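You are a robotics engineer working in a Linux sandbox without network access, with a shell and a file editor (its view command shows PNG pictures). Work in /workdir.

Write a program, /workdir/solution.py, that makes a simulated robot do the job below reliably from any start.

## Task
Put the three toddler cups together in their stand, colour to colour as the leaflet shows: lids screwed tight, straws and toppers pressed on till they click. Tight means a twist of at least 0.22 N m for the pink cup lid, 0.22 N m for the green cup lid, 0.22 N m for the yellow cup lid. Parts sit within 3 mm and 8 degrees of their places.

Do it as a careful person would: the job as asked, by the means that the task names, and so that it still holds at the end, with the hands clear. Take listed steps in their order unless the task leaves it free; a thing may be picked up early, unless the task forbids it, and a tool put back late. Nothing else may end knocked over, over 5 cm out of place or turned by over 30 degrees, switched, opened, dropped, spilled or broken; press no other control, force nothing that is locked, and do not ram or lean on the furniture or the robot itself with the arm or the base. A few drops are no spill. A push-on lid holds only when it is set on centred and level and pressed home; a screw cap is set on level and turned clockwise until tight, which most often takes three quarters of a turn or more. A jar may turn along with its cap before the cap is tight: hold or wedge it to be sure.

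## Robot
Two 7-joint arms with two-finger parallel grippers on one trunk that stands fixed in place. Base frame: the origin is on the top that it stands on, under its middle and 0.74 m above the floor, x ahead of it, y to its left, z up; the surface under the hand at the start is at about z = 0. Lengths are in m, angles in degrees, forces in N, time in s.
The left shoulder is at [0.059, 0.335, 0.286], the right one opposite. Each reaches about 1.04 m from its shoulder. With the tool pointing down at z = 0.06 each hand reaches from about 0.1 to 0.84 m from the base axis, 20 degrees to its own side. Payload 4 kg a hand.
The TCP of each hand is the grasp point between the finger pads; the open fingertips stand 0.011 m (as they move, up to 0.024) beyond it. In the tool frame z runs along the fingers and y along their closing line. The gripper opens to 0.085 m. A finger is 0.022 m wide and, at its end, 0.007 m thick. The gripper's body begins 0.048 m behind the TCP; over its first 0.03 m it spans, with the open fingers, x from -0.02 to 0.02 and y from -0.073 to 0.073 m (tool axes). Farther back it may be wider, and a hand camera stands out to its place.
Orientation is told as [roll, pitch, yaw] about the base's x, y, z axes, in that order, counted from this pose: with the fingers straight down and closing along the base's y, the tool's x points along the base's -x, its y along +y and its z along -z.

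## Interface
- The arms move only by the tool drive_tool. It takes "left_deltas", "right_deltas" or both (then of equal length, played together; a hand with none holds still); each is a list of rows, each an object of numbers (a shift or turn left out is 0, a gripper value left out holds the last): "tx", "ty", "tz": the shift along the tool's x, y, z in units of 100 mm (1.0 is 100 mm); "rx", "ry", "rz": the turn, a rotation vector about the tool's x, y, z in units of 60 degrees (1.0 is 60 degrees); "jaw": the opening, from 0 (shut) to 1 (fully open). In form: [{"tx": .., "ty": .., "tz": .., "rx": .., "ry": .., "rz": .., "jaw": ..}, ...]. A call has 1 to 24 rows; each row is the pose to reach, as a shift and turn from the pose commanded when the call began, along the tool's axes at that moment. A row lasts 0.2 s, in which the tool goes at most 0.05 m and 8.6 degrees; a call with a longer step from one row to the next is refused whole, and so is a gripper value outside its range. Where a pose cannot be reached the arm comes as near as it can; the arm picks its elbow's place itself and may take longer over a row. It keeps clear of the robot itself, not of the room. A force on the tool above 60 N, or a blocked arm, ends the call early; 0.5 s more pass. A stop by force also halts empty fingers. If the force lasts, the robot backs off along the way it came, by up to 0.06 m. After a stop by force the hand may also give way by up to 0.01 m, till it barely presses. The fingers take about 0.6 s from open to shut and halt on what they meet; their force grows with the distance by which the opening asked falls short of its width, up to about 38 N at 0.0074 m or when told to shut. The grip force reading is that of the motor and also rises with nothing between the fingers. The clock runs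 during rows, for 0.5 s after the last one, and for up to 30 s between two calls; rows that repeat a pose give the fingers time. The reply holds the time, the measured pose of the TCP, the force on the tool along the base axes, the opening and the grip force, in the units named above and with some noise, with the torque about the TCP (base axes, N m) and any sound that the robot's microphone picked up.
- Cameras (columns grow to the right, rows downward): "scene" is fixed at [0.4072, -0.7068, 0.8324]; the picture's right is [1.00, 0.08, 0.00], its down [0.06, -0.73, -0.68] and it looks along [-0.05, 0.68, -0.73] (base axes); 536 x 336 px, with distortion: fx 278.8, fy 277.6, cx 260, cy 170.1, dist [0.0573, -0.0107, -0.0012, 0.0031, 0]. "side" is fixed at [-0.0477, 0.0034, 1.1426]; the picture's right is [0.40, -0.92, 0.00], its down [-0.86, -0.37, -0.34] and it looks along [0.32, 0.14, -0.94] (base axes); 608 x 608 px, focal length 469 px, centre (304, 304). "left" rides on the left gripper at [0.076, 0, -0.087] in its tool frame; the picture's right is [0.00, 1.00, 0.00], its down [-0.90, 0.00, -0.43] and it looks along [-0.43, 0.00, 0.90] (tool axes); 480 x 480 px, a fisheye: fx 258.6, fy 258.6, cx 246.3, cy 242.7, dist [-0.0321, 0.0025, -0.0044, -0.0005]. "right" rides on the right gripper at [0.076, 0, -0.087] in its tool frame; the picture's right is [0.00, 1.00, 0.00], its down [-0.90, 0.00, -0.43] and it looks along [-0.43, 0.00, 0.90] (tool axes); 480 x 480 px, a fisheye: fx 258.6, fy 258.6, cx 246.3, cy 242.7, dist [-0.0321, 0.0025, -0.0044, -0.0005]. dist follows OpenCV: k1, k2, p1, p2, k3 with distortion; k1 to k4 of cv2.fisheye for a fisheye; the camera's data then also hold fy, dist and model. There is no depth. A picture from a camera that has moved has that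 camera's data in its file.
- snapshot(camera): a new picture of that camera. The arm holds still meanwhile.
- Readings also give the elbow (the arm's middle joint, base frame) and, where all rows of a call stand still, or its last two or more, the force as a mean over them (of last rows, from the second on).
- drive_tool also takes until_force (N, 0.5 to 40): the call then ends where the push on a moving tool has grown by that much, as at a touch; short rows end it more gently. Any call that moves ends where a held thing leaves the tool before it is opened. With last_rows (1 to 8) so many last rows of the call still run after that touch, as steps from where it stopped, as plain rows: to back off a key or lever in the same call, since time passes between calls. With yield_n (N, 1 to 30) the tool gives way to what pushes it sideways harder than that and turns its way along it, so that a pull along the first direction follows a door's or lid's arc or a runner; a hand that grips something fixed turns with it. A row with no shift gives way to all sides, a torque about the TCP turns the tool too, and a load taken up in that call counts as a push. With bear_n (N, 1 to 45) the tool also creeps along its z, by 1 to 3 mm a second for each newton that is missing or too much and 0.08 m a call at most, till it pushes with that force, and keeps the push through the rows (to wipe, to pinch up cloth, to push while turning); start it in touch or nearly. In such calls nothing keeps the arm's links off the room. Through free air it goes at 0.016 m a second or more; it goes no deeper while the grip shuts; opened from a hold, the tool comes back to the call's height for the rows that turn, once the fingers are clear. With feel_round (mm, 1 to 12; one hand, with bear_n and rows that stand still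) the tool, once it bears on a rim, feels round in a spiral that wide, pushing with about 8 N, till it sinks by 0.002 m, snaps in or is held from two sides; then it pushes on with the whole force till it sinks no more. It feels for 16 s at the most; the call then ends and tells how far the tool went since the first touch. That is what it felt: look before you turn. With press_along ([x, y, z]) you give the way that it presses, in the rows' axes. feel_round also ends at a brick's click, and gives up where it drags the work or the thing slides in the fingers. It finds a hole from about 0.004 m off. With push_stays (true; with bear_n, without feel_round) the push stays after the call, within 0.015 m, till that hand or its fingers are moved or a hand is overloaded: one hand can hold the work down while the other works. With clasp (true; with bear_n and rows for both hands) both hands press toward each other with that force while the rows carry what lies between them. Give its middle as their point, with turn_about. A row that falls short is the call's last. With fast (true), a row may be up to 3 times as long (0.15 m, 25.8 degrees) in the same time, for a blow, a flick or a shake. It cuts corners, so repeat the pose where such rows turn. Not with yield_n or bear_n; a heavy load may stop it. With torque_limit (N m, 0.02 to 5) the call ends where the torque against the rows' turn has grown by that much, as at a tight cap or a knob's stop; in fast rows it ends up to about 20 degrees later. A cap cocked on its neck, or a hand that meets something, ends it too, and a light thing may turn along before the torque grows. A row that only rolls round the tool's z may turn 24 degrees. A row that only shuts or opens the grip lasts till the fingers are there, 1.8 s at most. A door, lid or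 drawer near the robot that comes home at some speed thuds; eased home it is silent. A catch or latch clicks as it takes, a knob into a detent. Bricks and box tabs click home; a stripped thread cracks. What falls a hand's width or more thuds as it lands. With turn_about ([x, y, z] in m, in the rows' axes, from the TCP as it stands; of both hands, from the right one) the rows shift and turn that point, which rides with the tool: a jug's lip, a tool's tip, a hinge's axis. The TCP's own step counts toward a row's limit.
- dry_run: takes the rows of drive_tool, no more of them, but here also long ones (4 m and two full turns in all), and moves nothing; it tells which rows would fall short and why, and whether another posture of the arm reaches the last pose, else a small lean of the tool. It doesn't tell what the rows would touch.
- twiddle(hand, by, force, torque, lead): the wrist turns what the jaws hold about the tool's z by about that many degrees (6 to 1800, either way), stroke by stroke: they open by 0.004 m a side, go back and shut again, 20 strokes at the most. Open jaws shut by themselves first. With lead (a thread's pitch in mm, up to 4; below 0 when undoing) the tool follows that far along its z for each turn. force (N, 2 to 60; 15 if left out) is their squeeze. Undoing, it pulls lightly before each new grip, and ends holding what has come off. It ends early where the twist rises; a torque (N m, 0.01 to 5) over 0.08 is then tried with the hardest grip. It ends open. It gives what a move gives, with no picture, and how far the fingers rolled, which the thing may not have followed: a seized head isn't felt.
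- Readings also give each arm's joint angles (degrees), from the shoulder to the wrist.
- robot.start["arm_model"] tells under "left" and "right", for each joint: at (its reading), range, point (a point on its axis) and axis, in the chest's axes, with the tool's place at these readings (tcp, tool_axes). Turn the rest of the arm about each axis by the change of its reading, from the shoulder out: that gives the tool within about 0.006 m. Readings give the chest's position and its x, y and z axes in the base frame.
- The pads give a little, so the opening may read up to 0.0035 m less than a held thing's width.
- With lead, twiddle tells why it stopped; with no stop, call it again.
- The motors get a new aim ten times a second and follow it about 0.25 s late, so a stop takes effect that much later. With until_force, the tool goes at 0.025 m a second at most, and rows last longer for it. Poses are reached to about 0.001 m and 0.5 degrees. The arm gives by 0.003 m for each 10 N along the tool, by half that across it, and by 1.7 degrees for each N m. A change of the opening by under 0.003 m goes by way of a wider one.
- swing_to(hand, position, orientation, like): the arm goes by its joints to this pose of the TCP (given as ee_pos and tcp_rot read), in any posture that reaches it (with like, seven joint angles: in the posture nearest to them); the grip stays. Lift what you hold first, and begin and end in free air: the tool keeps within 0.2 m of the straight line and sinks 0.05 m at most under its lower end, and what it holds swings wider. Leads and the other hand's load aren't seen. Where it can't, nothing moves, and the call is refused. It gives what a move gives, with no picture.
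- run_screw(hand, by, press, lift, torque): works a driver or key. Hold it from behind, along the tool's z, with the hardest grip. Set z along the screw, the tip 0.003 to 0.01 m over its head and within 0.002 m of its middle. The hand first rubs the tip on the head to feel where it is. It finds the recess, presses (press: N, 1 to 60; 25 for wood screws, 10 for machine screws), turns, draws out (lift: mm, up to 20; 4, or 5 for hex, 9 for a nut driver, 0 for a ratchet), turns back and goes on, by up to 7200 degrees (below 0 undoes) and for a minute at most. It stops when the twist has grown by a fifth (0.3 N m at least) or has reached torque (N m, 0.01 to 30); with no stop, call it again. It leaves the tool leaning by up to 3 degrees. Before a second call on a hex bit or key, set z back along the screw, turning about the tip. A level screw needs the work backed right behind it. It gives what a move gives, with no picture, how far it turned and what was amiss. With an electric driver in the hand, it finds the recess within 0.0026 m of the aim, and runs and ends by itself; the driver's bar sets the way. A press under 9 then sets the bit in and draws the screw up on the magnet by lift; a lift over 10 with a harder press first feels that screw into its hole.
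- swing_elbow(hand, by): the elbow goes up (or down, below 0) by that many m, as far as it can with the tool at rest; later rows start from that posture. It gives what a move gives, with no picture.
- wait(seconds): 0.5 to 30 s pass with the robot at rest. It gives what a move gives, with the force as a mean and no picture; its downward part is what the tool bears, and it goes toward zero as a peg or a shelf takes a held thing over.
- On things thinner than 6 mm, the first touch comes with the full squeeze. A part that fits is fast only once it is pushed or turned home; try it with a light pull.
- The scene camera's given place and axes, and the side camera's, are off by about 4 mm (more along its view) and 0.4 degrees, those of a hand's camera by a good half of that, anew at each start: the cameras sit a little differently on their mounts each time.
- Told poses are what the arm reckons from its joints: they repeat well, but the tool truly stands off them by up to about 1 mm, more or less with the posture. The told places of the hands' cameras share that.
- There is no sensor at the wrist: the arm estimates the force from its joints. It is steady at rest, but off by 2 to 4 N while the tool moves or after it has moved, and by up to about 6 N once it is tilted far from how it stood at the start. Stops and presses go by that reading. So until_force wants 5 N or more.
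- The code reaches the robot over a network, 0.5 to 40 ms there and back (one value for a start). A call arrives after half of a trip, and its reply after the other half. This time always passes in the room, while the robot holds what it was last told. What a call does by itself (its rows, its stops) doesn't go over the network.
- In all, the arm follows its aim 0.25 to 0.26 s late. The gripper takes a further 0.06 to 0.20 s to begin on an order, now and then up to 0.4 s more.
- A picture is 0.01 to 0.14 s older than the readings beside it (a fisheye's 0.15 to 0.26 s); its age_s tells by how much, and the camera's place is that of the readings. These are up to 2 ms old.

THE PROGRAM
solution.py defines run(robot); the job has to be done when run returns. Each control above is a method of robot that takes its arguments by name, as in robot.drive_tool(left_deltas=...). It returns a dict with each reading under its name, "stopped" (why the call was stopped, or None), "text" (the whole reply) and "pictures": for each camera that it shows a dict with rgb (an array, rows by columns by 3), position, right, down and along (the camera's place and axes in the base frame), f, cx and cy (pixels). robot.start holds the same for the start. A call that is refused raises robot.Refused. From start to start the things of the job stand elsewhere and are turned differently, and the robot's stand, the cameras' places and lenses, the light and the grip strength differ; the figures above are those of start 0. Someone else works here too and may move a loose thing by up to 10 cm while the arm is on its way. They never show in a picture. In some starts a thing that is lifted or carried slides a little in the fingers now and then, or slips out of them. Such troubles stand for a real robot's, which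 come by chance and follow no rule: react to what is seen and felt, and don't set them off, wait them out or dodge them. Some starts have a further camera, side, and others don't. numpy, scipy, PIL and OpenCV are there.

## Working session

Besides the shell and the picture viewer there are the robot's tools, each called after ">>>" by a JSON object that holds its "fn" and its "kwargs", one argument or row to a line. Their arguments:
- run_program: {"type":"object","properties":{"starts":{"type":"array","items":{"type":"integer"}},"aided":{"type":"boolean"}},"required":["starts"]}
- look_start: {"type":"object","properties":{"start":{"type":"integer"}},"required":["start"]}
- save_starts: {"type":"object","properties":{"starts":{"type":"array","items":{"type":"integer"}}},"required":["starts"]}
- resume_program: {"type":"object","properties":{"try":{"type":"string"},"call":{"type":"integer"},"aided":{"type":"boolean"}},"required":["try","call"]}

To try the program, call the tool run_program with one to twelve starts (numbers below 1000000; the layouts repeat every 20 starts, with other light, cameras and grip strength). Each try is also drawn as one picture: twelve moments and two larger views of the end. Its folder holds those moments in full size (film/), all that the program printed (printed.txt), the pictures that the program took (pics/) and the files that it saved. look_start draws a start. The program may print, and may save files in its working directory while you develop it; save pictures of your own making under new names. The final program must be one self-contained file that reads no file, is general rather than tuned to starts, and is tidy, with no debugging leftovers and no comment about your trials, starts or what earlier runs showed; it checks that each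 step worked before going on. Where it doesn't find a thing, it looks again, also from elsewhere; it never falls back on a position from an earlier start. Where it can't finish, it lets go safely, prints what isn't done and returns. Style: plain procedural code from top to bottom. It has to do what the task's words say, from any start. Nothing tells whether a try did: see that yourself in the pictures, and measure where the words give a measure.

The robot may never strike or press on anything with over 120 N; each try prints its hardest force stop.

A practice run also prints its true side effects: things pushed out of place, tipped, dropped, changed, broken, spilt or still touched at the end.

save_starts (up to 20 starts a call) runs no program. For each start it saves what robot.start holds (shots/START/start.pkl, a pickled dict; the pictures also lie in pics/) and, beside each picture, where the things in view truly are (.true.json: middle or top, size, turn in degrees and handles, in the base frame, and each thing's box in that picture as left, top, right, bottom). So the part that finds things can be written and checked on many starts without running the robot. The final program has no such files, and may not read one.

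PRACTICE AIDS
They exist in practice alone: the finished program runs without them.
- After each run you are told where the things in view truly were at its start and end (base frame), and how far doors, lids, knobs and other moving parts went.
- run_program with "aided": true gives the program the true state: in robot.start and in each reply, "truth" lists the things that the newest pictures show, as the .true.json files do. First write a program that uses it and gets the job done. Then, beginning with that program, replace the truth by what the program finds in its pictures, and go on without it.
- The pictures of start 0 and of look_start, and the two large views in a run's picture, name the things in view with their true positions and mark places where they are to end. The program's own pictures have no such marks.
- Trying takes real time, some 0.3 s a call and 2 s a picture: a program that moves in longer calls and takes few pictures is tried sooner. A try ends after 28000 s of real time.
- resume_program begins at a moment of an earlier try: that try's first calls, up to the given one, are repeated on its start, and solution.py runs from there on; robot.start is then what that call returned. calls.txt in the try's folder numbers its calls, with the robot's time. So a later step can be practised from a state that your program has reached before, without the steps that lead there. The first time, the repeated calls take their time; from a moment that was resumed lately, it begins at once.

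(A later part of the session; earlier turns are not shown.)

```bash
cd /workdir && ls -la . src dev && wc -l src/*
```

```text
.:
total 52
drwxr-xr-x  9 agent agent 4096 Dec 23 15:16 .
drwxr-xr-x 22 root  root  4096 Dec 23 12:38 ..
drwxr-xr-x  2 agent agent 4096 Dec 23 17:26 dev
drwxr-xr-x  2 agent agent 4096 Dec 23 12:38 pics
drwxr-xr-x 35 agent agent 4096 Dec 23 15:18 runs
drwxr-xr-x 22 agent agent 4096 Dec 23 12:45 shots
-rw-r--r--  1 agent agent 6349 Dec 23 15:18 solution.py
drwxr-xr-x  2 agent agent 4096 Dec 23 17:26 src
drwxr-xr-x  3 agent agent 4096 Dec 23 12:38 start0
-rw-r--r--  1 agent agent  668 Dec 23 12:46 truth.py
drwxr-xr-x  2 agent agent 4096 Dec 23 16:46 v

dev:
total 184
drwxr-xr-x 2 agent agent 4096 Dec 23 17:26 .
drwxr-xr-x 9 agent agent 4096 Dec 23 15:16 ..
-rw-r--r-- 1 agent agent  236 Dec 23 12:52 all0.py
-rw-r--r-- 1 agent agent 1857 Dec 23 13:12 base0.py
-rw-r--r-- 1 agent agent 1972 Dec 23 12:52 cam0.py
-rw-r--r-- 1 agent agent  393 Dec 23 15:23 data.py
-rw-r--r-- 1 agent agent 2881 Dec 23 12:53 exp1.py
-rw-r--r-- 1 agent agent 1399 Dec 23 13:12 exp2.py
-rw-r--r-- 1 agent agent 1205 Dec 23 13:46 exp3.py
-rw-r--r-- 1 agent agent 1398 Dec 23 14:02 exp4.py
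-rw-r--r-- 1 agent agent 2325 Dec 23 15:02 exp5.py
-rw-r--r-- 1 agent agent 2083 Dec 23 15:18 exp6.py
-rw-r--r-- 1 agent agent 1370 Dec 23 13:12 expc.py
-rw-r--r-- 1 agent agent 2409 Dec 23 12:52 kin0.py
-rw-r--r-- 1 agent agent 4437 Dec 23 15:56 load.py
-rw-r--r-- 1 agent agent  563 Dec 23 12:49 mont.py
-rw-r--r-- 1 agent agent 2141 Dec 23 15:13 t1.py
-rw-r--r-- 1 agent agent 1009 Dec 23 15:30 t10.py
-rw-r--r-- 1 agent agent  636 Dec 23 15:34 t11.py
-rw-r--r-- 1 agent agent 1375 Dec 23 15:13 t2.py
-rw-r--r-- 1 agent agent  724 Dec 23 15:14 t3.py
-rw-r--r-- 1 agent agent 1148 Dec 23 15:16 t4.py
-rw-r--r-- 1 agent agent 1158 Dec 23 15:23 t5.py
-rw-r--r-- 1 agent agent  581 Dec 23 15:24 t6.py
-rw-r--r-- 1 agent agent 1314 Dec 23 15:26 t7.py
-rw-r--r-- 1 agent agent  607 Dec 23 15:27 t8.py
-rw-r--r-- 1 agent agent  882 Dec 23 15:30 t9.py
-rw-r--r-- 1 agent agent  260 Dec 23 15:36 u1.py
-rw-r--r-- 1 agent agent  652 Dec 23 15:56 u10.py
-rw-r--r-- 1 agent agent  995 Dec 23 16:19 u11.py
-rw-r--r-- 1 agent agent 2142 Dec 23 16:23 u12.py
-rw-r--r-- 1 agent agent  841 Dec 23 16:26 u13.py
-rw-r--r-- 1 agent agent  364 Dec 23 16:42 u14.py
-rw-r--r-- 1 agent agent  896 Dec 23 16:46 u15.py
-rw-r--r-- 1 agent agent 1005 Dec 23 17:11 u16.py
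-rw-r--r-- 1 agent agent  552 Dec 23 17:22 u17.py
-rw-r--r-- 1 agent agent  880 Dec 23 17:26 u18.py
-rw-r--r-- 1 agent agent 1163 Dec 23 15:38 u2.py
-rw-r--r-- 1 agent agent 1014 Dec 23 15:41 u3.py
-rw-r--r-- 1 agent agent  492 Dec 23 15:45 u4.py
-rw-r--r-- 1 agent agent 1030 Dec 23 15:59 u5.py
-rw-r--r-- 1 agent agent  677 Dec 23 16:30 u6.py
-rw-r--r-- 1 agent agent  344 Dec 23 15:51 u7.py
-rw-r--r-- 1 agent agent  949 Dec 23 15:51 u8.py
-rw-r--r-- 1 agent agent  308 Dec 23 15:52 u9.py

src:
total 116
drwxr-xr-x 2 agent agent  4096 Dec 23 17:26 .
drwxr-xr-x 9 agent agent  4096 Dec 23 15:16 ..
-rw-r--r-- 1 agent agent  5451 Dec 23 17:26 a_head.py
-rw-r--r-- 1 agent agent  5853 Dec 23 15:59 b_pictures.py
-rw-r--r-- 1 agent agent  3907 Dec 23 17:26 c_stand.py
-rw-r--r-- 1 agent agent  1993 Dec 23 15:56 d_room.py
-rw-r--r-- 1 agent agent  8675 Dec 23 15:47 e_fit.py
-rw-r--r-- 1 agent agent 10538 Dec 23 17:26 f_arm.py
-rw-r--r-- 1 agent agent  8200 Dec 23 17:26 g_find.py
-rw-r--r-- 1 agent agent  6683 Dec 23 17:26 h_move.py
-rw-r--r-- 1 agent agent  7450 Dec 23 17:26 i_plan.py
-rw-r--r-- 1 agent agent  8935 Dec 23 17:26 j_sight.py
-rw-r--r-- 1 agent agent 17275 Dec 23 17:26 k_job.py
  138 src/a_head.py
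  122 src/b_pictures.py
   90 src/c_stand.py
   33 src/d_room.py
  169 src/e_fit.py
  223 src/f_arm.py
  155 src/g_find.py
  149 src/h_move.py
  132 src/i_plan.py
  205 src/j_sight.py
  371 src/k_job.py
 1787 total
```

```bash
cd /workdir && cat src/a_head* src/b_pictures*
```

```text
"""Puts three toddler cups together in their stand, colour to colour.

The hand cameras survey the table; every part is then measured from close by, carried along a
checked path, measured again in the fingers, set in place under force control and looked at.
Lengths are in m, forces in N, angles in degrees unless a name says otherwise.
"""
import cv2
import numpy as np
from scipy import ndimage
from scipy.optimize import least_squares
from scipy.sparse.csgraph import dijkstra
from scipy.spatial.transform import Rotation

HANDS = ("left", "right")
COLOURS = ("pink", "green", "yellow")
STEPS = ("boot", "cup", "seal", "lid", "straw", "topper")
UP = np.array([0.0, 0.0, 1.0])

# Each part is round: its profile runs (height, radius) from the middle of its foot, round the
# outside and into its mouth.
PROFILES = {
    "boot": [(0, 0), (0, .029), (.034, .029), (.034, .026), (.004, .026)],
    "cup": [(0, 0), (0, .022), (.077, .025), (.095, .025), (.095, .023), (.077, .023)],
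    "seal": [(0, 0), (0, .004), (.080, .004), (.080, .021), (.085, .021), (.085, .0242),
             (.0875, .0242), (.0875, .007), (.0985, .007), (.0985, 0)],
    "lid": [(0, 0), (0, .029), (.020, .029), (.028, .012), (.037, .012), (.037, .008),
            (.028, .008)],
    "straw": [(0, 0), (0, .0072), (.009, .0072), (.009, .0115), (.018, .0115), (.018, .004),
              (.052, .004), (.052, 0)],
    "topper": [(0, 0), (0, .0115), (.015, .0115), (.017, .0107), (.021, .0131), (.026, .014),
               (.031, .0131), (.036, .0098), (.039, .0052), (.040, 0)],
}

# The room that each part takes up, as cylinders (from height, to height, radius).
BULK = {
    "boot": [(0, .034, .029)],
    "cup": [(0, .095, .026)],
    "seal": [(0, .080, .004), (.080, .0875, .0242), (.0875, .0985, .007)],
    "lid": [(0, .022, .029), (.022, .027, .022), (.027, .037, .012)],
    "straw": [(0, .009, .0072), (.009, .018, .0115), (.018, .052, .004)],
    "topper": [(0, .057, .014)],
}

# How each coloured part can come to rest: the angles of its axis from upright.
RESTS = {"boot": (0, 88, 180), "cup": (0, 88, 180), "lid": (0, 90, 148, 180), "straw": (0, 102), "topper": (0, 88),
         "seal": (76,)}

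# Where the pads may hold a part: from height, to height, the width there, and a cost.
HOLDS = {
    "boot": [(.015, .034, .058, 0)],
    "cup": [(.056, .095, .050, 0)],
    "seal": [(.0887, .0985, .014, 0), (.05, .078, .008, 20)],
    "lid": [(.004, .020, .058, 0), (.029, .037, .024, 60)],
    "straw": [(.0195, .052, .008, 0)],
    "topper": [(.017, .036, .028, 0)],
}
CUP_WAIST = [(.04, .077, .049, 0)]
STAND_OFF, LIFT, PEEP = .05, .05, .05

# Heights in the stand: of a part's foot when seated, when it first can catch, and when it hangs clear.
SEATED = {"boot": .014, "cup": .018, "seal": .029, "lid": .101, "straw": .129, "topper": .167}
ENTRY = {"boot": .026, "cup": .048, "seal": .033, "lid": .1165, "straw": .138, "topper": .181}
HOVER = {"boot": .042, "cup": .064, "seal": .129, "lid": .144, "straw": .154, "topper": .197}
MOUTH = {"boot": .026, "cup": .048, "seal": .113, "lid": .12, "straw": .138, "topper": .175}
SHOWS_FROM = {"boot": .013, "cup": .05, "seal": .084, "lid": .004, "straw": .01, "topper": .001}
CLICKING = ("straw", "topper")
LID_SET_ON, LID_OPENING, RUN_DOWN, TIGHT = .107, .07, 600, .45
LEAST_MATCH = {"boot": .4, "cup": .3, "seal": .2, "lid": .4, "straw": .35, "topper": .35}
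TRIES = 6
SURVEY = {"left": [(.25, .52), (.39, .52), (.39, .3), (.39, .09), (.25, .09), (.27, .3)],
          "right": [(.27, -.42), (.39, -.42), (.39, -.26), (.39, -.08), (.25, -.08), (.27, -.26)]}

# The stand: three rings in a row, and a coloured dot beside each.
PITCH, DOT_TO_RING, DOT_RADIUS, PLATE_TOP, RING_TOP = .1, .046, .006, .014, .026

# The furniture on the table.
TRAY_HALF, TRAY_FLOOR, TRAY_RIM = np.array([.168, .138]), .004, .008
LEAFLET_FACE, LEAFLET_HALF, LEAFLET_TOP = np.array([-.866, 0, .5]), .22, .272

world = {}
rng = np.random.default_rng(1)


# ---------------------------------------------------------------- geometry

def unit(v):
    v = np.asarray(v, float)
    return v / (np.linalg.norm(v, axis=-1, keepdims=True) + 1e-12)


def norm(v):
    return np.linalg.norm(v, axis=-1)


def heading(degrees):
    a = np.radians(degrees)
    return np.stack([np.cos(a), np.sin(a), np.zeros_like(a)], -1)


def bearing(v):
    return np.degrees(np.arctan2(v[..., 1], v[..., 0]))


def turn(axis, degrees):
    return Rotation.from_rotvec(np.radians(degrees)[..., None] * axis).as_matrix()


def angle_between(a, b):
    return np.degrees(np.arccos(np.clip(np.sum(a * b, -1), -1, 1)))


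def across(axis):
    """Two unit vectors square to an axis and to each other."""
    first = unit(np.cross(axis, UP if abs(axis[2]) < .9 else [1, 0, 0]))
    return first, np.cross(axis, first)


def circle(axis, count):
    """Unit vectors evenly round an axis."""
    angles = np.linspace(0, 2 * np.pi, count, endpoint=False)
    return np.c_[np.cos(angles), np.sin(angles)] @ across(axis)


def level_grid(xs, ys, z):
    return np.stack(np.broadcast_arrays(xs[:, None], ys[None, :], z), -1)


def at_height(point, z):
    return np.array([point[0], point[1], z])


def in_base(frame, point):
    """A point given in a frame on the table (x, y, heading), in the base frame."""
    return at_height(frame, 0) + np.asarray(point) @ turn(UP, frame[2]).T


def in_frame(frame, point):
    return (point - at_height(frame, 0)) @ turn(UP, frame[2])
# ---------------------------------------------------------------- pictures

def ramp(value, low, high):
    return np.clip((value - low) / (high - low), 0, 1)


def white_balance(rgb):
    """Gains that make the pale surfaces of a picture neutral."""
    px = rgb[::3, ::3].reshape(-1, 3).astype(np.float32)
    top, low = px.max(1), px.min(1)
    pale = px[(low > 120) & (top < 250) & (top - low < .2 * top)]
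    if len(pale) < 200:
        return np.ones(3, np.float32)
    return np.median(pale[:, 1:2] / pale, 0)


def camera_axes(picture):
    u, _, v = np.linalg.svd(np.array([picture["right"], picture["down"], picture["along"]]))
    return u @ v


def tool_pose(hand, readings=None):
    readings = readings or world["readings"]
    turned = Rotation.from_euler("xyz", readings[hand + "_tcp_rot"], degrees=True).as_matrix()
    return np.array(readings[hand + "_ee_pos"]), turned @ FINGERS_DOWN


def clear_of_hand(view, soft, readings):
    """The pixels that show neither the hand itself nor the rim of the lens."""
    dark = (soft.max(-1) < 62) & (np.ptp(soft, axis=-1) < 28)
    labels, _ = ndimage.label(cv2.morphologyEx(dark.astype(np.uint8), cv2.MORPH_OPEN, np.ones((3, 3))))
    rim = np.unique(np.r_[labels[0], labels[-1], labels[:, 0], labels[:, -1]])
    hidden = cv2.morphologyEx(np.isin(labels, rim[rim > 0]).astype(np.uint8), cv2.MORPH_CLOSE, np.ones((9, 9)))
    tcp, axes = tool_pose(view["hand"], readings)
    opening = readings[view["hand"] + "_width"]
    for side in (1, -1):
        pad = np.array([(x, side * (opening / 2 + y), fingertip(opening) - z)
                        for x in (-PAD_HALF, PAD_HALF) for y in (0, .007) for z in (0, .02, .04)])
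        cv2.fillConvexPoly(hidden, cv2.convexHull(np.round(project(view, tcp + pad @ axes.T)).astype(np.int32)), 1)
    hidden[norm(np.indices(hidden.shape).transpose(1, 2, 0) - view["centre"][::-1]) > view["focal"][0]] = 1
    hidden[[0, -1]] = hidden[:, [0, -1]] = 1
    return 1 - cv2.dilate(hidden, np.ones((5, 5))).astype(np.float32)


def make_view(hand, picture, readings):
    """A hand-camera picture with its pose, colour masks and edge directions."""
    axes = camera_axes(picture)
    view = {"hand": hand, "source": (hand, picture, readings), "rgb": picture["rgb"] * world["gains"][hand],
            "told": (readings[hand + "_ee_pos"] + world["lever"][hand] @ axes, axes), "dist": picture["dist"],
            "focal": np.array([picture["f"], picture["fy"]]), "centre": np.array([picture["cx"], picture["cy"]])}
    remount(view, world["mount"][hand])
    soft = cv2.GaussianBlur(view["rgb"], (0, 0), .7)
    view["clear"] = clear_of_hand(view, soft, readings)

    r, g, b = np.moveaxis(soft, -1, 0) / (soft.max(-1) + 25)
    view["pale"] = ramp(np.ptp([r, g, b], axis=0), .3, .15) * ramp(soft.max(-1), 70, 100)
    glare = ramp(picture["rgb"][..., 0].astype(np.float32), 235, 252) * ramp(g - b, .42, .32)
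    r = np.where(glare > 0, np.maximum(r, g + glare * (g - b)), r)
    pink = ramp(np.minimum(r - g, r - g - 1.6 * (g - b)), .06, .14)
    yellow = ramp(g - b - 1.75 * (r - g), -.01, .08) * ramp(r - g, -.03, 0) * ramp(g - b, .14, .22)
    view["masks"] = {"pink": pink, "green": ramp(np.minimum(g - r, 1.5 * (g - b)), .04, .12), "yellow": yellow}
    view["wood"] = ramp(r - g, .04, .08) * ramp(g - b, .07, .12) * (1 - yellow) * (1 - pink)

    log = np.log(soft + 30)
    gx, gy = cv2.Sobel(log, -1, 1, 0) / 8, cv2.Sobel(log, -1, 0, 1) / 8
    strength = (gx * gx + gy * gy).sum(-1) + .016 ** 2
    edges = np.dstack([(gx * gx - gy * gy).sum(-1), 2 * (gx * gy).sum(-1)])
    view["edges"] = edges * (view["clear"] / strength)[..., None]
    view["soft edges"] = 1.3 * cv2.GaussianBlur(view["edges"], (0, 0), 1.3)
    return view


def remount(view, error):
    """Corrects the told camera pose by its mounting error (shift, turn; camera axes)."""
    position, axes = view["told"]
    view["eye"] = position + error[:3] @ axes
    view["axes"] = Rotation.from_rotvec(error[3:]).as_matrix() @ axes


def project(view, points):
    c = ((points - view["eye"]) @ view["axes"].T).astype(np.float32)
    radius = np.hypot(c[..., 0], c[..., 1]) + 1e-9
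    theta = np.arctan2(radius, c[..., 2])
    t2, k = theta * theta, view["dist"]
    scale = theta * (1 + t2 * (k[0] + t2 * (k[1] + t2 * (k[2] + t2 * k[3])))) / radius
    scale = np.where(theta > 1.2, 1e5, scale)
    return c[..., :2] * scale[..., None] * view["focal"] + view["centre"]


def sample(image, pixels):
    flat = pixels.reshape(-1, 2).astype(np.float32)
    padded = np.resize(flat, (-(-len(flat) // 512), 512, 2))
    values = cv2.remap(image, padded, None, cv2.INTER_LINEAR)
    return values.reshape(-1, *image.shape[2:])[:len(flat)].reshape(pixels.shape[:-1] + image.shape[2:])


def behind_leaflet(eye, points):
    if "leaflet" not in world:
        return np.zeros(points.shape[:-1], bool)
    foot = at_height(world["leaflet"], 0)
    near, far = (eye - foot) @ LEAFLET_FACE, (points - foot) @ LEAFLET_FACE
    crossing = eye - foot + (near / (near - far + 1e-9))[..., None] * (points - eye)
    return (near * far < 0) & (np.abs(crossing[..., 1]) < LEAFLET_HALF) & (crossing[..., 2] < LEAFLET_TOP)


def merged(views, image_of, points):
    """What the views show at these points, as a mean that favours cameras straight above."""
    total, weight = 0, 1e-4
    for view in views:
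        pixels = project(view, points)
        w = sample(view["clear"], pixels) * unit(view["eye"] - points)[..., 2] ** 6
        w *= ~behind_leaflet(view["eye"], points)
        total, weight = total + w * sample(image_of(view), pixels), weight + w
    return total / weight


def peaks(score, size, count):
    """Indices of the highest local maxima."""
    found = np.argwhere(score == ndimage.maximum_filter(score, size))
    return found[np.argsort(-score[tuple(found.T)])[:count]]
```

```bash
cd /workdir && cat src/c_stand* src/d_room* src/e_fit* src/f_arm*
```

```text
# ---------------------------------------------------------------- the stand

def dot_places(stand):
    """The three dots of a stand (x and y of the middle ring, heading from pink to yellow)."""
    along = heading(stand[2])
    middle = at_height(stand, PLATE_TOP) - DOT_TO_RING * np.cross(UP, along)
    return middle + np.outer([-PITCH, 0, PITCH], along)


def ring_place(colour, z):
    stand = world["stand"]
    return at_height(stand, z) + (COLOURS.index(colour) - 1) * PITCH * heading(stand[2])


def find_stand(views):
    """The stand's pose from its row of dots, or None."""
    cell = .002
    grid = level_grid(np.arange(0, .62, cell), np.arange(-.45, .5, cell), PLATE_TOP)
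    spots = []
    for colour in COLOURS:
        seen = merged(views, lambda view: view["masks"][colour], grid).astype(np.float32)
        spot = cv2.blur(seen, (3, 3)) - 2 * cv2.blur(seen, (11, 11)) + .5 * cv2.blur(seen, (5, 5))
        spots.append(spot)
    wide = [ndimage.maximum_filter(spot, 5) for spot in spots]
    angles = np.arange(0, 360.)
    best, stand = .15, None
    for i, j in peaks(spots[1], 7, 12):
        steps = heading(angles)[:, 1::-1] * PITCH / cell
        ends = np.array([sample(wide[0], [j, i] - steps), sample(wide[2], [j, i] + steps)])
        score = np.minimum(ends.min(0), spots[1][i, j]) + .2 * ends.sum(0)
        if score.max() > best:
            best, angle = score.max(), angles[score.argmax()]
            stand = np.r_[(grid[i, j] + DOT_TO_RING * heading(angle + 90))[:2], angle]
    return stand


def find_dot(view, colour, place):
    """The pixel of a dot that lies near this place, or None if it isn't seen whole."""
    steps = np.arange(-.009, .0091, .0005)
    patch = level_grid(steps, steps, 0)
    radius = norm(patch)
    if unit(view["eye"] - place)[2] < .6:
        return None
    start = place
    for _ in range(4):
        weight = sample(view["masks"][colour], project(view, place + patch)) * (radius < .009)
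        if weight.sum() < 60:
            return None
        place = place + np.tensordot(weight, patch, 2) / weight.sum()
    inner, outer = radius < .6 * DOT_RADIUS, (radius > 1.3 * DOT_RADIUS) & (radius < .009)
    for _ in range(3):
        pixels = project(view, place + patch)
        rgb = sample(view["rgb"], pixels)
        ground = np.median(rgb[outer], 0)
        tint = np.median(rgb[inner], 0) - ground
        tint_only = tint - ground * (tint @ ground) / (ground @ ground)
        weight = ramp((rgb - ground) @ tint_only / (tint @ tint_only + 1e-6), .2, .8) * (radius < .009)
        place = place + np.tensordot(weight, patch, 2) / (weight.sum() + 1e-6)
    area = weight.sum() * .0005 ** 2 / (np.pi * DOT_RADIUS ** 2)
    whole = .8 < area < 1.25 and weight[outer].mean() < .15 and sample(view["clear"], pixels).min() > .5
    return project(view, place) if whole and norm(place - start) < .012 else None


def sight_dots(views, stand):
    sights = [(view, k, find_dot(view, COLOURS[k], place))
              for view in views for k, place in enumerate(dot_places(stand))]
    return [sight for sight in sights if sight[2] is not None]


def calibrate(hand, views):
    """Finds a hand camera's mounting error from the dots, seen from several sides."""
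    sights = sight_dots(views, world["stand"])
    spread = np.array([.002] * 3 + [.003] * 3)

    def misfit(x):
        for view in views:
            remount(view, x[:6] * spread)
        places = dot_places(world["stand"] + x[6:] * [.001, .001, 1])
        return np.concatenate([(project(view, places[k]) - pixel) / .3 for view, k, pixel in sights]
                              + [.5 * x[:6]])

    if len(sights) < 6:
        return False
    fit = least_squares(misfit, np.full(9, .1), diff_step=.05, loss="soft_l1")
    misfit(fit.x)
    world["mount"][hand] = fit.x[:6] * spread
    world["stand"] = world["stand"] + fit.x[6:] * [.001, .001, 1]
    return True


# ---------------------------------------------------------------- the room
# A tray is known by the x and y of its middle and by its heading.

def match_table(wood, middle, angle, boxes, reach):
    """Where near a point a turned pattern of boxes (x from, to, y from, to, weight) fits the wood best."""
    cell = .002
    steps = np.arange(-np.abs(boxes)[:, :4].max() - reach - .01, np.abs(boxes)[:, :4].max() + reach + .01, cell)
    grid = in_base(np.r_[middle, angle], level_grid(steps, steps, 0))
    sums = cv2.integral(2 * sample(wood, (grid[..., 1::-1] + 1) / cell).astype(np.float64) - 1)
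    i = np.flatnonzero(np.abs(steps) <= reach)
    score = 0
    for *box, weight in boxes:
        a, b, c, d = (i + k for k in np.round(np.array(box) / cell).astype(int))
        score = score + weight * (sums[np.ix_(b, d)] - sums[np.ix_(a, d)] - sums[np.ix_(b, c)] + sums[np.ix_(a, c)])
    a, b = np.unravel_index(score.argmax(), score.shape)
    return score.max(), np.r_[grid[i[a], i[b], :2] - cell / 2, angle]


def find_room(views):
    """The table's far right corner, the rack, the tray and the leaflet's foot."""
    steps = np.arange(-1, 1, .002)
    wood = merged(views, lambda view: view["wood"], level_grid(steps, steps, .002)).astype(np.float32)
    edges = [(-.5, 0, 0, .05, 1), (-.5, 0, -.05, 0, -1), (-.1, 0, 0, .3, 1), (0, .04, 0, .3, -1),
             (-.44, -.14, .08, .31, -.2), (-.44, -.14, .81, 1.04, -.2)]
    corner = match_table(wood, (.62, -.52), 0, edges, .25)[1][:2]
    x, y = TRAY_HALF
    rim = [(-x, x, -y, y, -2), (-x - .015, x + .015, -y - .015, y + .015, 1)]
    trays = [max((match_table(wood, corner + offset, angle, rim, .08) for angle in range(-16, 17)),
                 key=lambda fit: fit[0])[1] for offset in ([-.29, .195], [-.29, .926])]
    front = [(-.02, 0, -.2, .2, 1), (0, .012, -.2, .2, -1)]
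    foot = corner + [-.2, .56]
    foot[0] = match_table(wood, foot, 0, front, .04)[1][0]
    world.update(corner=corner, trays=trays, leaflet=foot)
# ---------------------------------------------------------------- fitting a part to pictures
# A pose is a pair: the middle of the part's foot, and its axis from foot to top.

def length_of(kind):
    return max(z for z, _ in PROFILES[kind])


def middle_of(kind, pose):
    return pose[0] + pose[1] * length_of(kind) / 2


def radius_at(kind, heights):
    """The outer radius of a part at these heights along its axis; negative beyond its ends."""
    z, r = np.array(PROFILES[kind], float).T
    top = np.argmax(z) + 1
    return np.interp(heights, z[1:top] + np.arange(top - 1) * 1e-7, r[1:top], left=-1, right=-1)


def outline(kind, pose, view, above=-1.):
    """A part's visible edges: points, outward normals in the picture, and which bound its shape."""
    foot, axis = pose
    z, r = np.array(PROFILES[kind], float).T
    normals = unit(np.c_[np.diff(z), -np.diff(r)])
    height = (view["eye"] - foot) @ axis
    offset = view["eye"] - foot - height * axis + 1e-6 * across(axis)[0]
    frame = np.array([unit(offset), np.cross(axis, unit(offset)), axis])
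    spacing = max(.0025, r.max() / 7)
    rows = []
    for k, (nr, nz) in enumerate(normals):
        reach = (nr * r[k] - nz * (height - z[k])) / norm(offset)
        if nr > abs(reach):
            c = reach / nr
            count = int(np.ceil(np.hypot(z[k + 1] - z[k], r[k + 1] - r[k]) / spacing))
            for s in np.sqrt(1 - c * c) * np.array([1, -1]):
                for t in (np.arange(count) + .5) / count:
                    rt, zt = r[k] + t * (r[k + 1] - r[k]), z[k] + t * (z[k + 1] - z[k])
                    rows.append([rt * c, rt * s, zt, -nz * c, -nz * s, nr, nr * c, nr * s, nz, 1])
        br, bz = normals[k - 1]
        if k and br * nz - bz * nr > 0:
            count = max(14, int(2 * np.pi * r[k] / spacing))
            for a in np.arange(count) * 2 * np.pi / count:
                c, s = np.cos(a), np.sin(a)
                faces = [n[0] * (norm(offset) * c - r[k]) + n[1] * (height - z[k]) > 0
                         for n in normals[k - 1:k + 1]]
                if faces[0] != faces[1] or (faces[0] and br * nr + bz * nz < .8):
                    rows.append([r[k] * c, r[k] * s, z[k], -s, c, 0,
                                 (br + nr) * c, (br + nr) * s, bz + nz, faces[0] != faces[1]])
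    rows = np.array(rows)
    rays = unit([norm(offset), 0, height] - rows[:, :3])
    steps = np.arange(.002, .1, .002)
    blocked = []
    for way in (1, -1):
        line = rows[:, None, :3] + way * steps[:, None] * rays[:, None]
        blocked.append((norm(line[..., :2]) < radius_at(kind, line[..., 2]) - .0005).any(1))
    shown = ~blocked[0] & (rows[:, 2] >= above)
    points = foot + rows[shown, :3] @ frame
    here, along, out = (project(view, points + .001 * d @ frame)
                        for d in (np.zeros(3), rows[shown, 3:6], rows[shown, 6:9]))
    normal = unit(along - here)[:, ::-1] * [1, -1]
    normal *= np.where(np.sum(normal * (out - here), 1) < 0, -1, 1)[:, None]
    return points, normal, (rows[shown, 9] > 0) & ~blocked[1][shown]


def shifted(points, pivot, twists):
    """Points moved by each twist (a shift, and a turn in radians about the pivot)."""
    turns = Rotation.from_rotvec(twists[:, 3:]).as_matrix()
    return (points - pivot) @ turns.transpose(0, 2, 1) + (pivot + twists[:, :3])[:, None]


def shifted_pose(pose, pivot, twist):
    foot, tip = shifted(np.array([pose[0], pose[0] + pose[1]]), pivot, twist[None])[0]
    return foot, unit(tip - foot)


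def freedoms(shifts, turns=()):
    """The ways a pose may be off, each as a twist of its likely size."""
    return np.array([[*s, 0, 0, 0] for s in shifts] + [[0, 0, 0, *np.radians(t)] for t in turns], float)


def match(kind, colour, pose, views, twists, pivot, width=1.5, above=-1.):
    """How well the pictures show the part at each twist of this pose (about 0 to 1)."""
    total, weight = np.zeros(len(twists)), 0
    for view in views:
        points, normal, bounds = outline(kind, pose, view, above)
        seen = sample(view["clear"], project(view, points)) > .5 if len(points) else []
        if np.sum(seen) < 8:
            continue
        pixels = project(view, shifted(points[seen], pivot, twists))
        normal, bounds = normal[seen], bounds[seen]
        double = np.c_[normal[:, 0] ** 2 - normal[:, 1] ** 2, 2 * normal[:, 0] * normal[:, 1]]
        edges = (sample(view["edges" if width < 2 else "soft edges"], pixels) * double).sum(-1)
        score = edges.mean(1)
        tube = (points[seen] - pose[0]) @ pose[1] < .079
        if kind == "seal" and 20 < tube.sum() < len(tube) - 8:
            pale = sample(view["pale"], pixels[:, tube] - width * normal[tube]).mean(1)
            halves = np.array([edges[:, tube].mean(1), edges[:, ~tube].mean(1)])
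            score = (halves.mean(0) + halves.min(0)) / 2 * ramp(pale, .1, .6)
        elif colour and bounds.any():
            mask, step = view["masks"][colour], normal[bounds] * width
            inside, outside = (sample(mask, pixels[:, bounds] + way * step) for way in (-1, 1))
            score = .4 * score + .6 * (inside - outside).mean(1)
        total, weight = total + seen.mean() * score, weight + seen.mean()
    return total / max(weight, .5)


def search(kind, colour, pose, views, ways, rounds=5, tries=200, above=-1.):
    """The best matching pose near a guess, by ever closer random tries; and its match."""
    pivot = middle_of(kind, pose)
    mean, spread, score = np.zeros(len(ways)), np.eye(len(ways)), 0
    for k in range(rounds):
        steps = rng.multivariate_normal(np.zeros(len(ways)), spread, tries)
        steps[0] = 0
        twist = mean @ ways
        scores = match(kind, colour, shifted_pose(pose, pivot, twist), views, steps @ ways,
                       pivot + twist[:3], 3 if k < rounds - 3 else 1.5, above)
        ranks = np.argsort(.004 * ((mean + steps) ** 2).sum(1) - scores)
        elite = steps[ranks[:tries // 12]] - steps[ranks[0]]
        mean, score = mean + steps[ranks[0]], scores[ranks[0]]
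        spread = .7 * elite.T @ elite / len(elite) + .1 * spread
    return shifted_pose(pose, pivot, mean @ ways), score


def nearest_edges(view, pixels, normal, reach):
    """How far along each normal the picture's edge lies, and how clear it is (0 to 1)."""
    offsets = np.arange(-reach - 1, reach + 1.01, .5)
    line = pixels[:, None] + offsets[:, None] * normal[:, None]
    rgb = sample(view["rgb"], line)
    slope = ndimage.gaussian_filter1d(norm(rgb[:, 2:] - rgb[:, :-2]), 1, axis=1)
    crest = (slope[:, 1:-1] >= slope[:, :-2]) & (slope[:, 1:-1] > slope[:, 2:])
    k = (slope[:, 1:-1] * crest * np.exp(-(offsets[2:-2] / reach) ** 2)).argmax(1)
    rows = np.arange(len(k))
    before, top, after = (slope[rows, k + i] for i in range(3))
    offset = offsets[2 + k] + .25 * np.clip((after - before) / (2 * top - before - after + 1e-6), -2, 2)
    return offset, crest[rows, k] * ramp(top, 2, 12) * (sample(view["clear"], pixels) > .9)


def polish(kind, pose, views, ways, prior=None, above=-1.):
    """The pose fitted to the pictures' edges, and the share of its outline that lies on them."""
    start = prior or pose
    pivot = middle_of(kind, start)
    twist = np.r_[middle_of(kind, pose) - pivot, np.cross(start[1], pose[1])]
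    x, share = np.r_[np.linalg.lstsq(ways.T, twist, rcond=None)[0], 0], 0
    for reach in (2.5, 2, 1.5, 1.5):
        twist = x[:-1] @ ways
        pose = shifted_pose(start, pivot, twist)
        slopes, offsets, weights = [], [], []
        for view in views:
            points, normal, bounds = outline(kind, pose, view, above)
            if len(points) < 8:
                continue
            pixels = project(view, points)
            moved = project(view, shifted(points, pivot + twist[:3], ways * .1))
            offset, weight = nearest_edges(view, pixels, normal, reach)
            seen = sample(view["clear"], pixels) > .9
            slopes.append(np.c_[10 * ((moved - pixels) * normal).sum(-1).T, .5 * bounds][seen])
            offsets.append((offset - .5 * x[-1] * bounds)[seen])
            weights.append(weight[seen])
        if sum(map(len, weights)) < 12:
            return pose, 0
        slope, offset, weight = (np.concatenate(a) for a in (slopes, offsets, weights))
        step = np.zeros(len(x))
        for _ in range(6):
            miss = offset - slope @ step
            w = weight / (1 + (miss / (.3 * reach)) ** 2) ** 2
            step = np.linalg.solve(slope.T * w @ slope + np.eye(len(x)), slope.T * w @ offset - x)
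        x, share = x + step, np.mean(weight * (np.abs(miss) < .8))
    return shifted_pose(start, pivot, x[:-1] @ ways), share


# ---------------------------------------------------------------- the arms

SIDE = {"left": 1, "right": -1}
UPPER_ARM, FOREARM, HAND_LENGTH = .4208, .3143, .3095
JOINT_LOW = np.array([-175, -126, -175, 2, -175, -117, -175])
JOINT_HIGH = np.array([175, 126, 175, 145, 175, 117, 175])
CAMERA = np.array([.076, 0, -.087])
FULL_OPENING, PAD_HALF = .085, .011
FINGERS_DOWN = np.diag([-1.0, 1.0, -1.0])


def other(hand):
    return HANDS[1 - HANDS.index(hand)]


def shoulder(hand):
    return np.array([.06, .33 * SIDE[hand], .2858])


def joint_signs(hand):
    s = SIDE[hand]
    return np.array([-s, 1, s, 1, s, 1, s])


def spin(axis, radians):
    """Rotation matrices about the base's y (1) or z (2) axis."""
    i, j = (axis + 1) % 3, (axis + 2) % 3
    m = np.zeros(np.shape(radians) + (3, 3))
    m[..., axis, axis] = 1
    m[..., i, i] = m[..., j, j] = np.cos(radians)
    m[..., j, i], m[..., i, j] = np.sin(radians), -np.sin(radians)
    return m


def forward(hand, joints):
    """Elbow, wrist, TCP and tool axes at these joint angles."""
    a = np.moveaxis(np.radians(joints) * joint_signs(hand), -1, 0)
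    upper = spin(2, a[0]) @ spin(1, a[1])
    fore = upper @ spin(2, a[2]) @ spin(1, a[3])
    axes = fore @ spin(2, a[4]) @ spin(1, a[5]) @ spin(2, a[6] + np.pi)
    elbow = shoulder(hand) + UPPER_ARM * upper[..., 2]
    wrist = elbow + FOREARM * fore[..., 2]
    return elbow, wrist, wrist + HAND_LENGTH * axes[..., 2], axes


def postures(hand, tcp, axes):
    """Joint angles for a pose, with several elbows and both wrists; NaN where there are none."""
    reach = (tcp - HAND_LENGTH * axes[..., 2] - shoulder(hand))[..., None, :]
    twist = np.radians([0, -30, 30, -60, 60])
    with np.errstate(invalid="ignore"):
        bend = np.arccos((norm(reach) ** 2 - UPPER_ARM ** 2 - FOREARM ** 2) / (2 * UPPER_ARM * FOREARM))
        out, up = FOREARM * np.sin(bend), UPPER_ARM + FOREARM * np.cos(bend)
        flat = norm(reach[..., :2])
        aside = np.arcsin(out * np.sin(twist) / flat)
        pan = np.arctan2(reach[..., 1], reach[..., 0]) - aside
        lean = np.arctan2(flat * np.cos(aside), reach[..., 2]) - np.arctan2(out * np.cos(twist), up)
        fore = spin(2, pan) @ spin(1, lean) @ spin(2, twist) @ spin(1, bend)
        m = np.swapaxes(fore, -1, -2) @ (axes * [-1, -1, 1])[..., None, :, :]
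        joints = np.stack(np.broadcast_arrays(
            pan, lean, twist, bend, np.arctan2(m[..., 1, 2], m[..., 0, 2]),
            np.arccos(np.clip(m[..., 2, 2], -1, 1)), np.arctan2(m[..., 2, 1], -m[..., 2, 0])), -1)
        flipped = joints * [1, 1, 1, 1, 1, -1, 1] + np.pi * np.array([0, 0, 0, 0, 1, 0, 1])
        joints = np.degrees(np.concatenate([joints, flipped], -2)) * joint_signs(hand)
        return (joints + 180) % 360 - 180


def strain(joints):
    """A cost that grows near the joint limits and is infinite at them."""
    margin = np.minimum(joints - JOINT_LOW, JOINT_HIGH - joints) / [2, 1, 2, 1, 2, 1, 2]
    cost = (np.clip(22 - margin, 0, None) ** 2).sum(-1) / 6 + .25 * np.abs(joints[..., 2])
    return np.where(margin.min(-1) > 4, cost + .1 * np.abs(joints[..., 4]), np.inf)


def travel(a, b):
    difference = np.abs(a - b)
    return difference.max(-1) + .1 * difference.sum(-1)


def tool_axes(fingers, closing):
    return np.stack(np.broadcast_arrays(np.cross(closing, fingers), closing, fingers), -1)


def leaning(azimuth, tilt):
    """Tool axes with the camera toward this azimuth, and the hand leant that way by the tilt."""
    azimuth, tilt = np.broadcast_arrays(azimuth, np.radians(tilt))
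    fingers = -np.sin(tilt)[..., None] * heading(azimuth) - np.cos(tilt)[..., None] * UP
    return tool_axes(fingers, heading(azimuth - 90))


def fingertip(opening):
    """How far the fingertips stand beyond the TCP."""
    return np.sqrt(.0575 ** 2 - (opening / 2 - .0057) ** 2) - .033


def hand_spheres(opening):
    """The gripper, its camera and the wrist as spheres (x, y, z, radius) in tool axes."""
    y, z = opening / 2, fingertip(opening)
    finger = [(x, y + .0035, z - .003, .0037) for x in (-.008, -.0027, .0027, .008)]
    finger += [(x, y + .0065, z - back, .007) for x in (-.0047, .0047) for back in (.012, .021, .031)]
    finger += [(0, y + .012, z - .044, .014), (0, y + .017, z - .056, .016), (0, y / 2 + .033, -.075, .023),
               (0, .025, -.072, .023), (.06, .018, -.165, .033)]
    body = [(0, 0, -.07, .022), (0, 0, -.11, .045), (.079, 0, -.098, .026), (.05, 0, -.122, .024)]
    body += [(0, 0, -back, .052) for back in (.15, .19, .23, .27, .31)]
    return np.array(finger + [(x, -y, z, r) for x, y, z, r in finger] + body)


def load_spheres(kind, pose):
    """A held part as small spheres over its skin, in the axes of its pose."""
    points = [pose[0] + z * pose[1] + (r - .004) * circle(pose[1], 10 if r > .008 else 2)
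              for low, high, r in BULK[kind] for z in np.linspace(low, high, int((high - low) / .025) + 2)]
    points = np.concatenate(points)
    return np.c_[points, np.full(len(points), .004)]


def carried(spheres, tcp, axes):
    return spheres[:, :3] @ np.swapaxes(axes, -1, -2) + tcp[..., None, :]


def link_spheres(hand, joints):
    elbow, wrist = (p[..., None, :] for p in forward(hand, joints)[:2])
    share = np.linspace(0, 1, 6)[:, None]
    return np.concatenate([elbow + .5 * share * (shoulder(hand) - elbow), wrist + share * (elbow - wrist)], -2)


# ---------------------------------------------------------------- what stands in the way

def part_cylinders(kind, pose, margin=0.):
    return [rod(pose[0] + pose[1] * (low - margin), pose[0] + pose[1] * (high + margin), r + margin)
            for low, high, r in BULK[kind]]


def rod(start, end, radius):
    start, end = np.array(start), np.array(end)
    return [*(start + end) / 2, *unit(end - start), norm(end - start) / 2, radius]


def slab(xs, ys, zs, frame=np.zeros(3)):
    """A box given by its spans in a frame (x, y, heading): middle, half sizes and axes."""
    spans = np.array([xs, ys, zs])
    return in_base(frame, spans.mean(1)), np.ptp(spans, axis=1) / 2, turn(UP, frame[2])


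def pegs():
    """The rack's pegs: top and radius."""
    return [(in_base(world["trays"][0], [ahead, aside, top]), radius) for aside in (-.089, 0, .089)
            for ahead, top, radius in ((.105, .040, .008), (-.102, .015, .0115))]


def obstacles(hand=None, without=None, partner=None):
    """Cylinders, boxes and spheres that one hand must avoid; partner is the other arm's posture."""
    cylinders = [rod((0, 0, 0), (0, 0, 1.2), .06)]
    cylinders += [rod(at_height(shoulder(h), 0), at_height(shoulder(h), .36), .054) for h in HANDS]
    boxes = [slab((-9, 9), (-9, 9), (-9, 0))]
    if "corner" in world:
        x, y = world["corner"]
        boxes += [slab((x - .008, 9), (-9, 9), (-9, 9)), slab((-9, 9), (y + 1.29, 9), (-9, 9)),
                  slab((x - .16, 9), (-9, y - .08), (-9, 9)), slab((-9, x - .085), (y + 1.081, 9), (-9, .128))]
        x, y = TRAY_HALF
        for tray in world["trays"]:
            boxes += [slab((-x, x), (-y, y), (0, TRAY_FLOOR), tray)]
            boxes += [slab(xs, ys, (0, TRAY_RIM), tray) for way in (1, -1) for xs, ys in
                      (((way * x, way * (x - .007)), (-y, y)), ((-x, x), (way * y, way * (y - .007))))]
        cylinders += [rod(at_height(top, 0), top, radius + .002) for top, radius in pegs()]
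    if "stand" in world:
        cylinders += [rod(ring_place(colour, 0), ring_place(colour, RING_TOP), .035) for colour in COLOURS]
        boxes += [slab((-.15, .15), (-.056, .044), (0, PLATE_TOP), world["stand"])]
    for part in world["parts"]:
        if part["pose"] is not None and part is not without:
            cylinders += part_cylinders(part["kind"], part["pose"], .002 * (not part.get("seated")))
    spheres = np.zeros((0, 4))
    if hand:
        joints = joints_of(other(hand)) if partner is None else partner
        own = hand_spheres(world["readings"][other(hand) + "_width"])
        links = link_spheres(other(hand), joints)
        spheres = np.r_[np.c_[carried(own, *forward(other(hand), joints)[2:]), own[:, 3] + .004][own[:, 3] > .005],
                        np.c_[links, np.full(len(links), .075)]]
    return np.array(cylinders), boxes, spheres


def distance(points, things):
    """The distance from each point to the nearest obstacle, exact up to about 0.1."""
    cylinders, boxes, spheres = things
    flat = np.nan_to_num(points.reshape(-1, 3))
    least = np.full(len(flat), .2)
    for middle, half, axes in boxes:
        gap = np.abs((flat - middle) @ axes) - half
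        least = np.minimum(least, np.where(gap.max(1) > 0, norm(np.maximum(gap, 0)), gap.max(1)))
    if "leaflet" in world:
        off = flat - at_height(world["leaflet"], 0)
        gap = np.c_[off @ LEAFLET_FACE - .008, np.abs(off[:, 1]) - LEAFLET_HALF, off[:, 2] - LEAFLET_TOP]
        least = np.minimum(least, np.where(gap.max(1) > 0, np.maximum(.8 * norm(np.maximum(gap, 0)), gap.max(1)),
                                           gap.max(1)))
    square = (flat ** 2).sum(1)[:, None]
    low, high = flat.min(0) - .1, flat.max(0) + .1
    for shapes in (cylinders, spheres):
        size = shapes[:, -2:].sum(1) if shapes is cylinders else shapes[:, 3]
        shapes = shapes[((shapes[:, :3] > low - size[:, None]) & (shapes[:, :3] < high + size[:, None])).all(1)]
        apart = square - 2 * flat @ shapes[:, :3].T + (shapes[:, :3] ** 2).sum(1)
        if shapes.shape[1] == 4:
            gaps = np.sqrt(np.abs(apart)) - shapes[:, 3]
        else:
            along = flat @ shapes[:, 3:6].T - (shapes[:, :3] * shapes[:, 3:6]).sum(1)
            radial, axial = np.sqrt(np.abs(apart - along ** 2)) - shapes[:, 7], np.abs(along) - shapes[:, 6]
            gaps = np.maximum(np.maximum(radial, axial), np.sqrt(np.maximum(radial, 0) ** 2 + np.maximum(axial, 0) ** 2)
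                              - (np.maximum(radial, axial) < 0))
        least = np.minimum(least, gaps.min(1, initial=1))
    return least.reshape(points.shape[:-1])


def hand_clearance(spheres, tcp, axes, things):
    return (distance(carried(spheres, tcp, axes), things) - spheres[:, 3]).min(-1)


def arm_clearance(hand, joints, things):
    return distance(link_spheres(hand, joints), things).min(-1) - .062


def in_sight(eye, point, things, short=.035):
    """Whether nothing stands between a camera and a point."""
    steps = np.arange(short, norm(eye - point) - .03, .008)
    return len(steps) == 0 or distance(point + steps[:, None] * unit(eye - point), things).min() > 0
```

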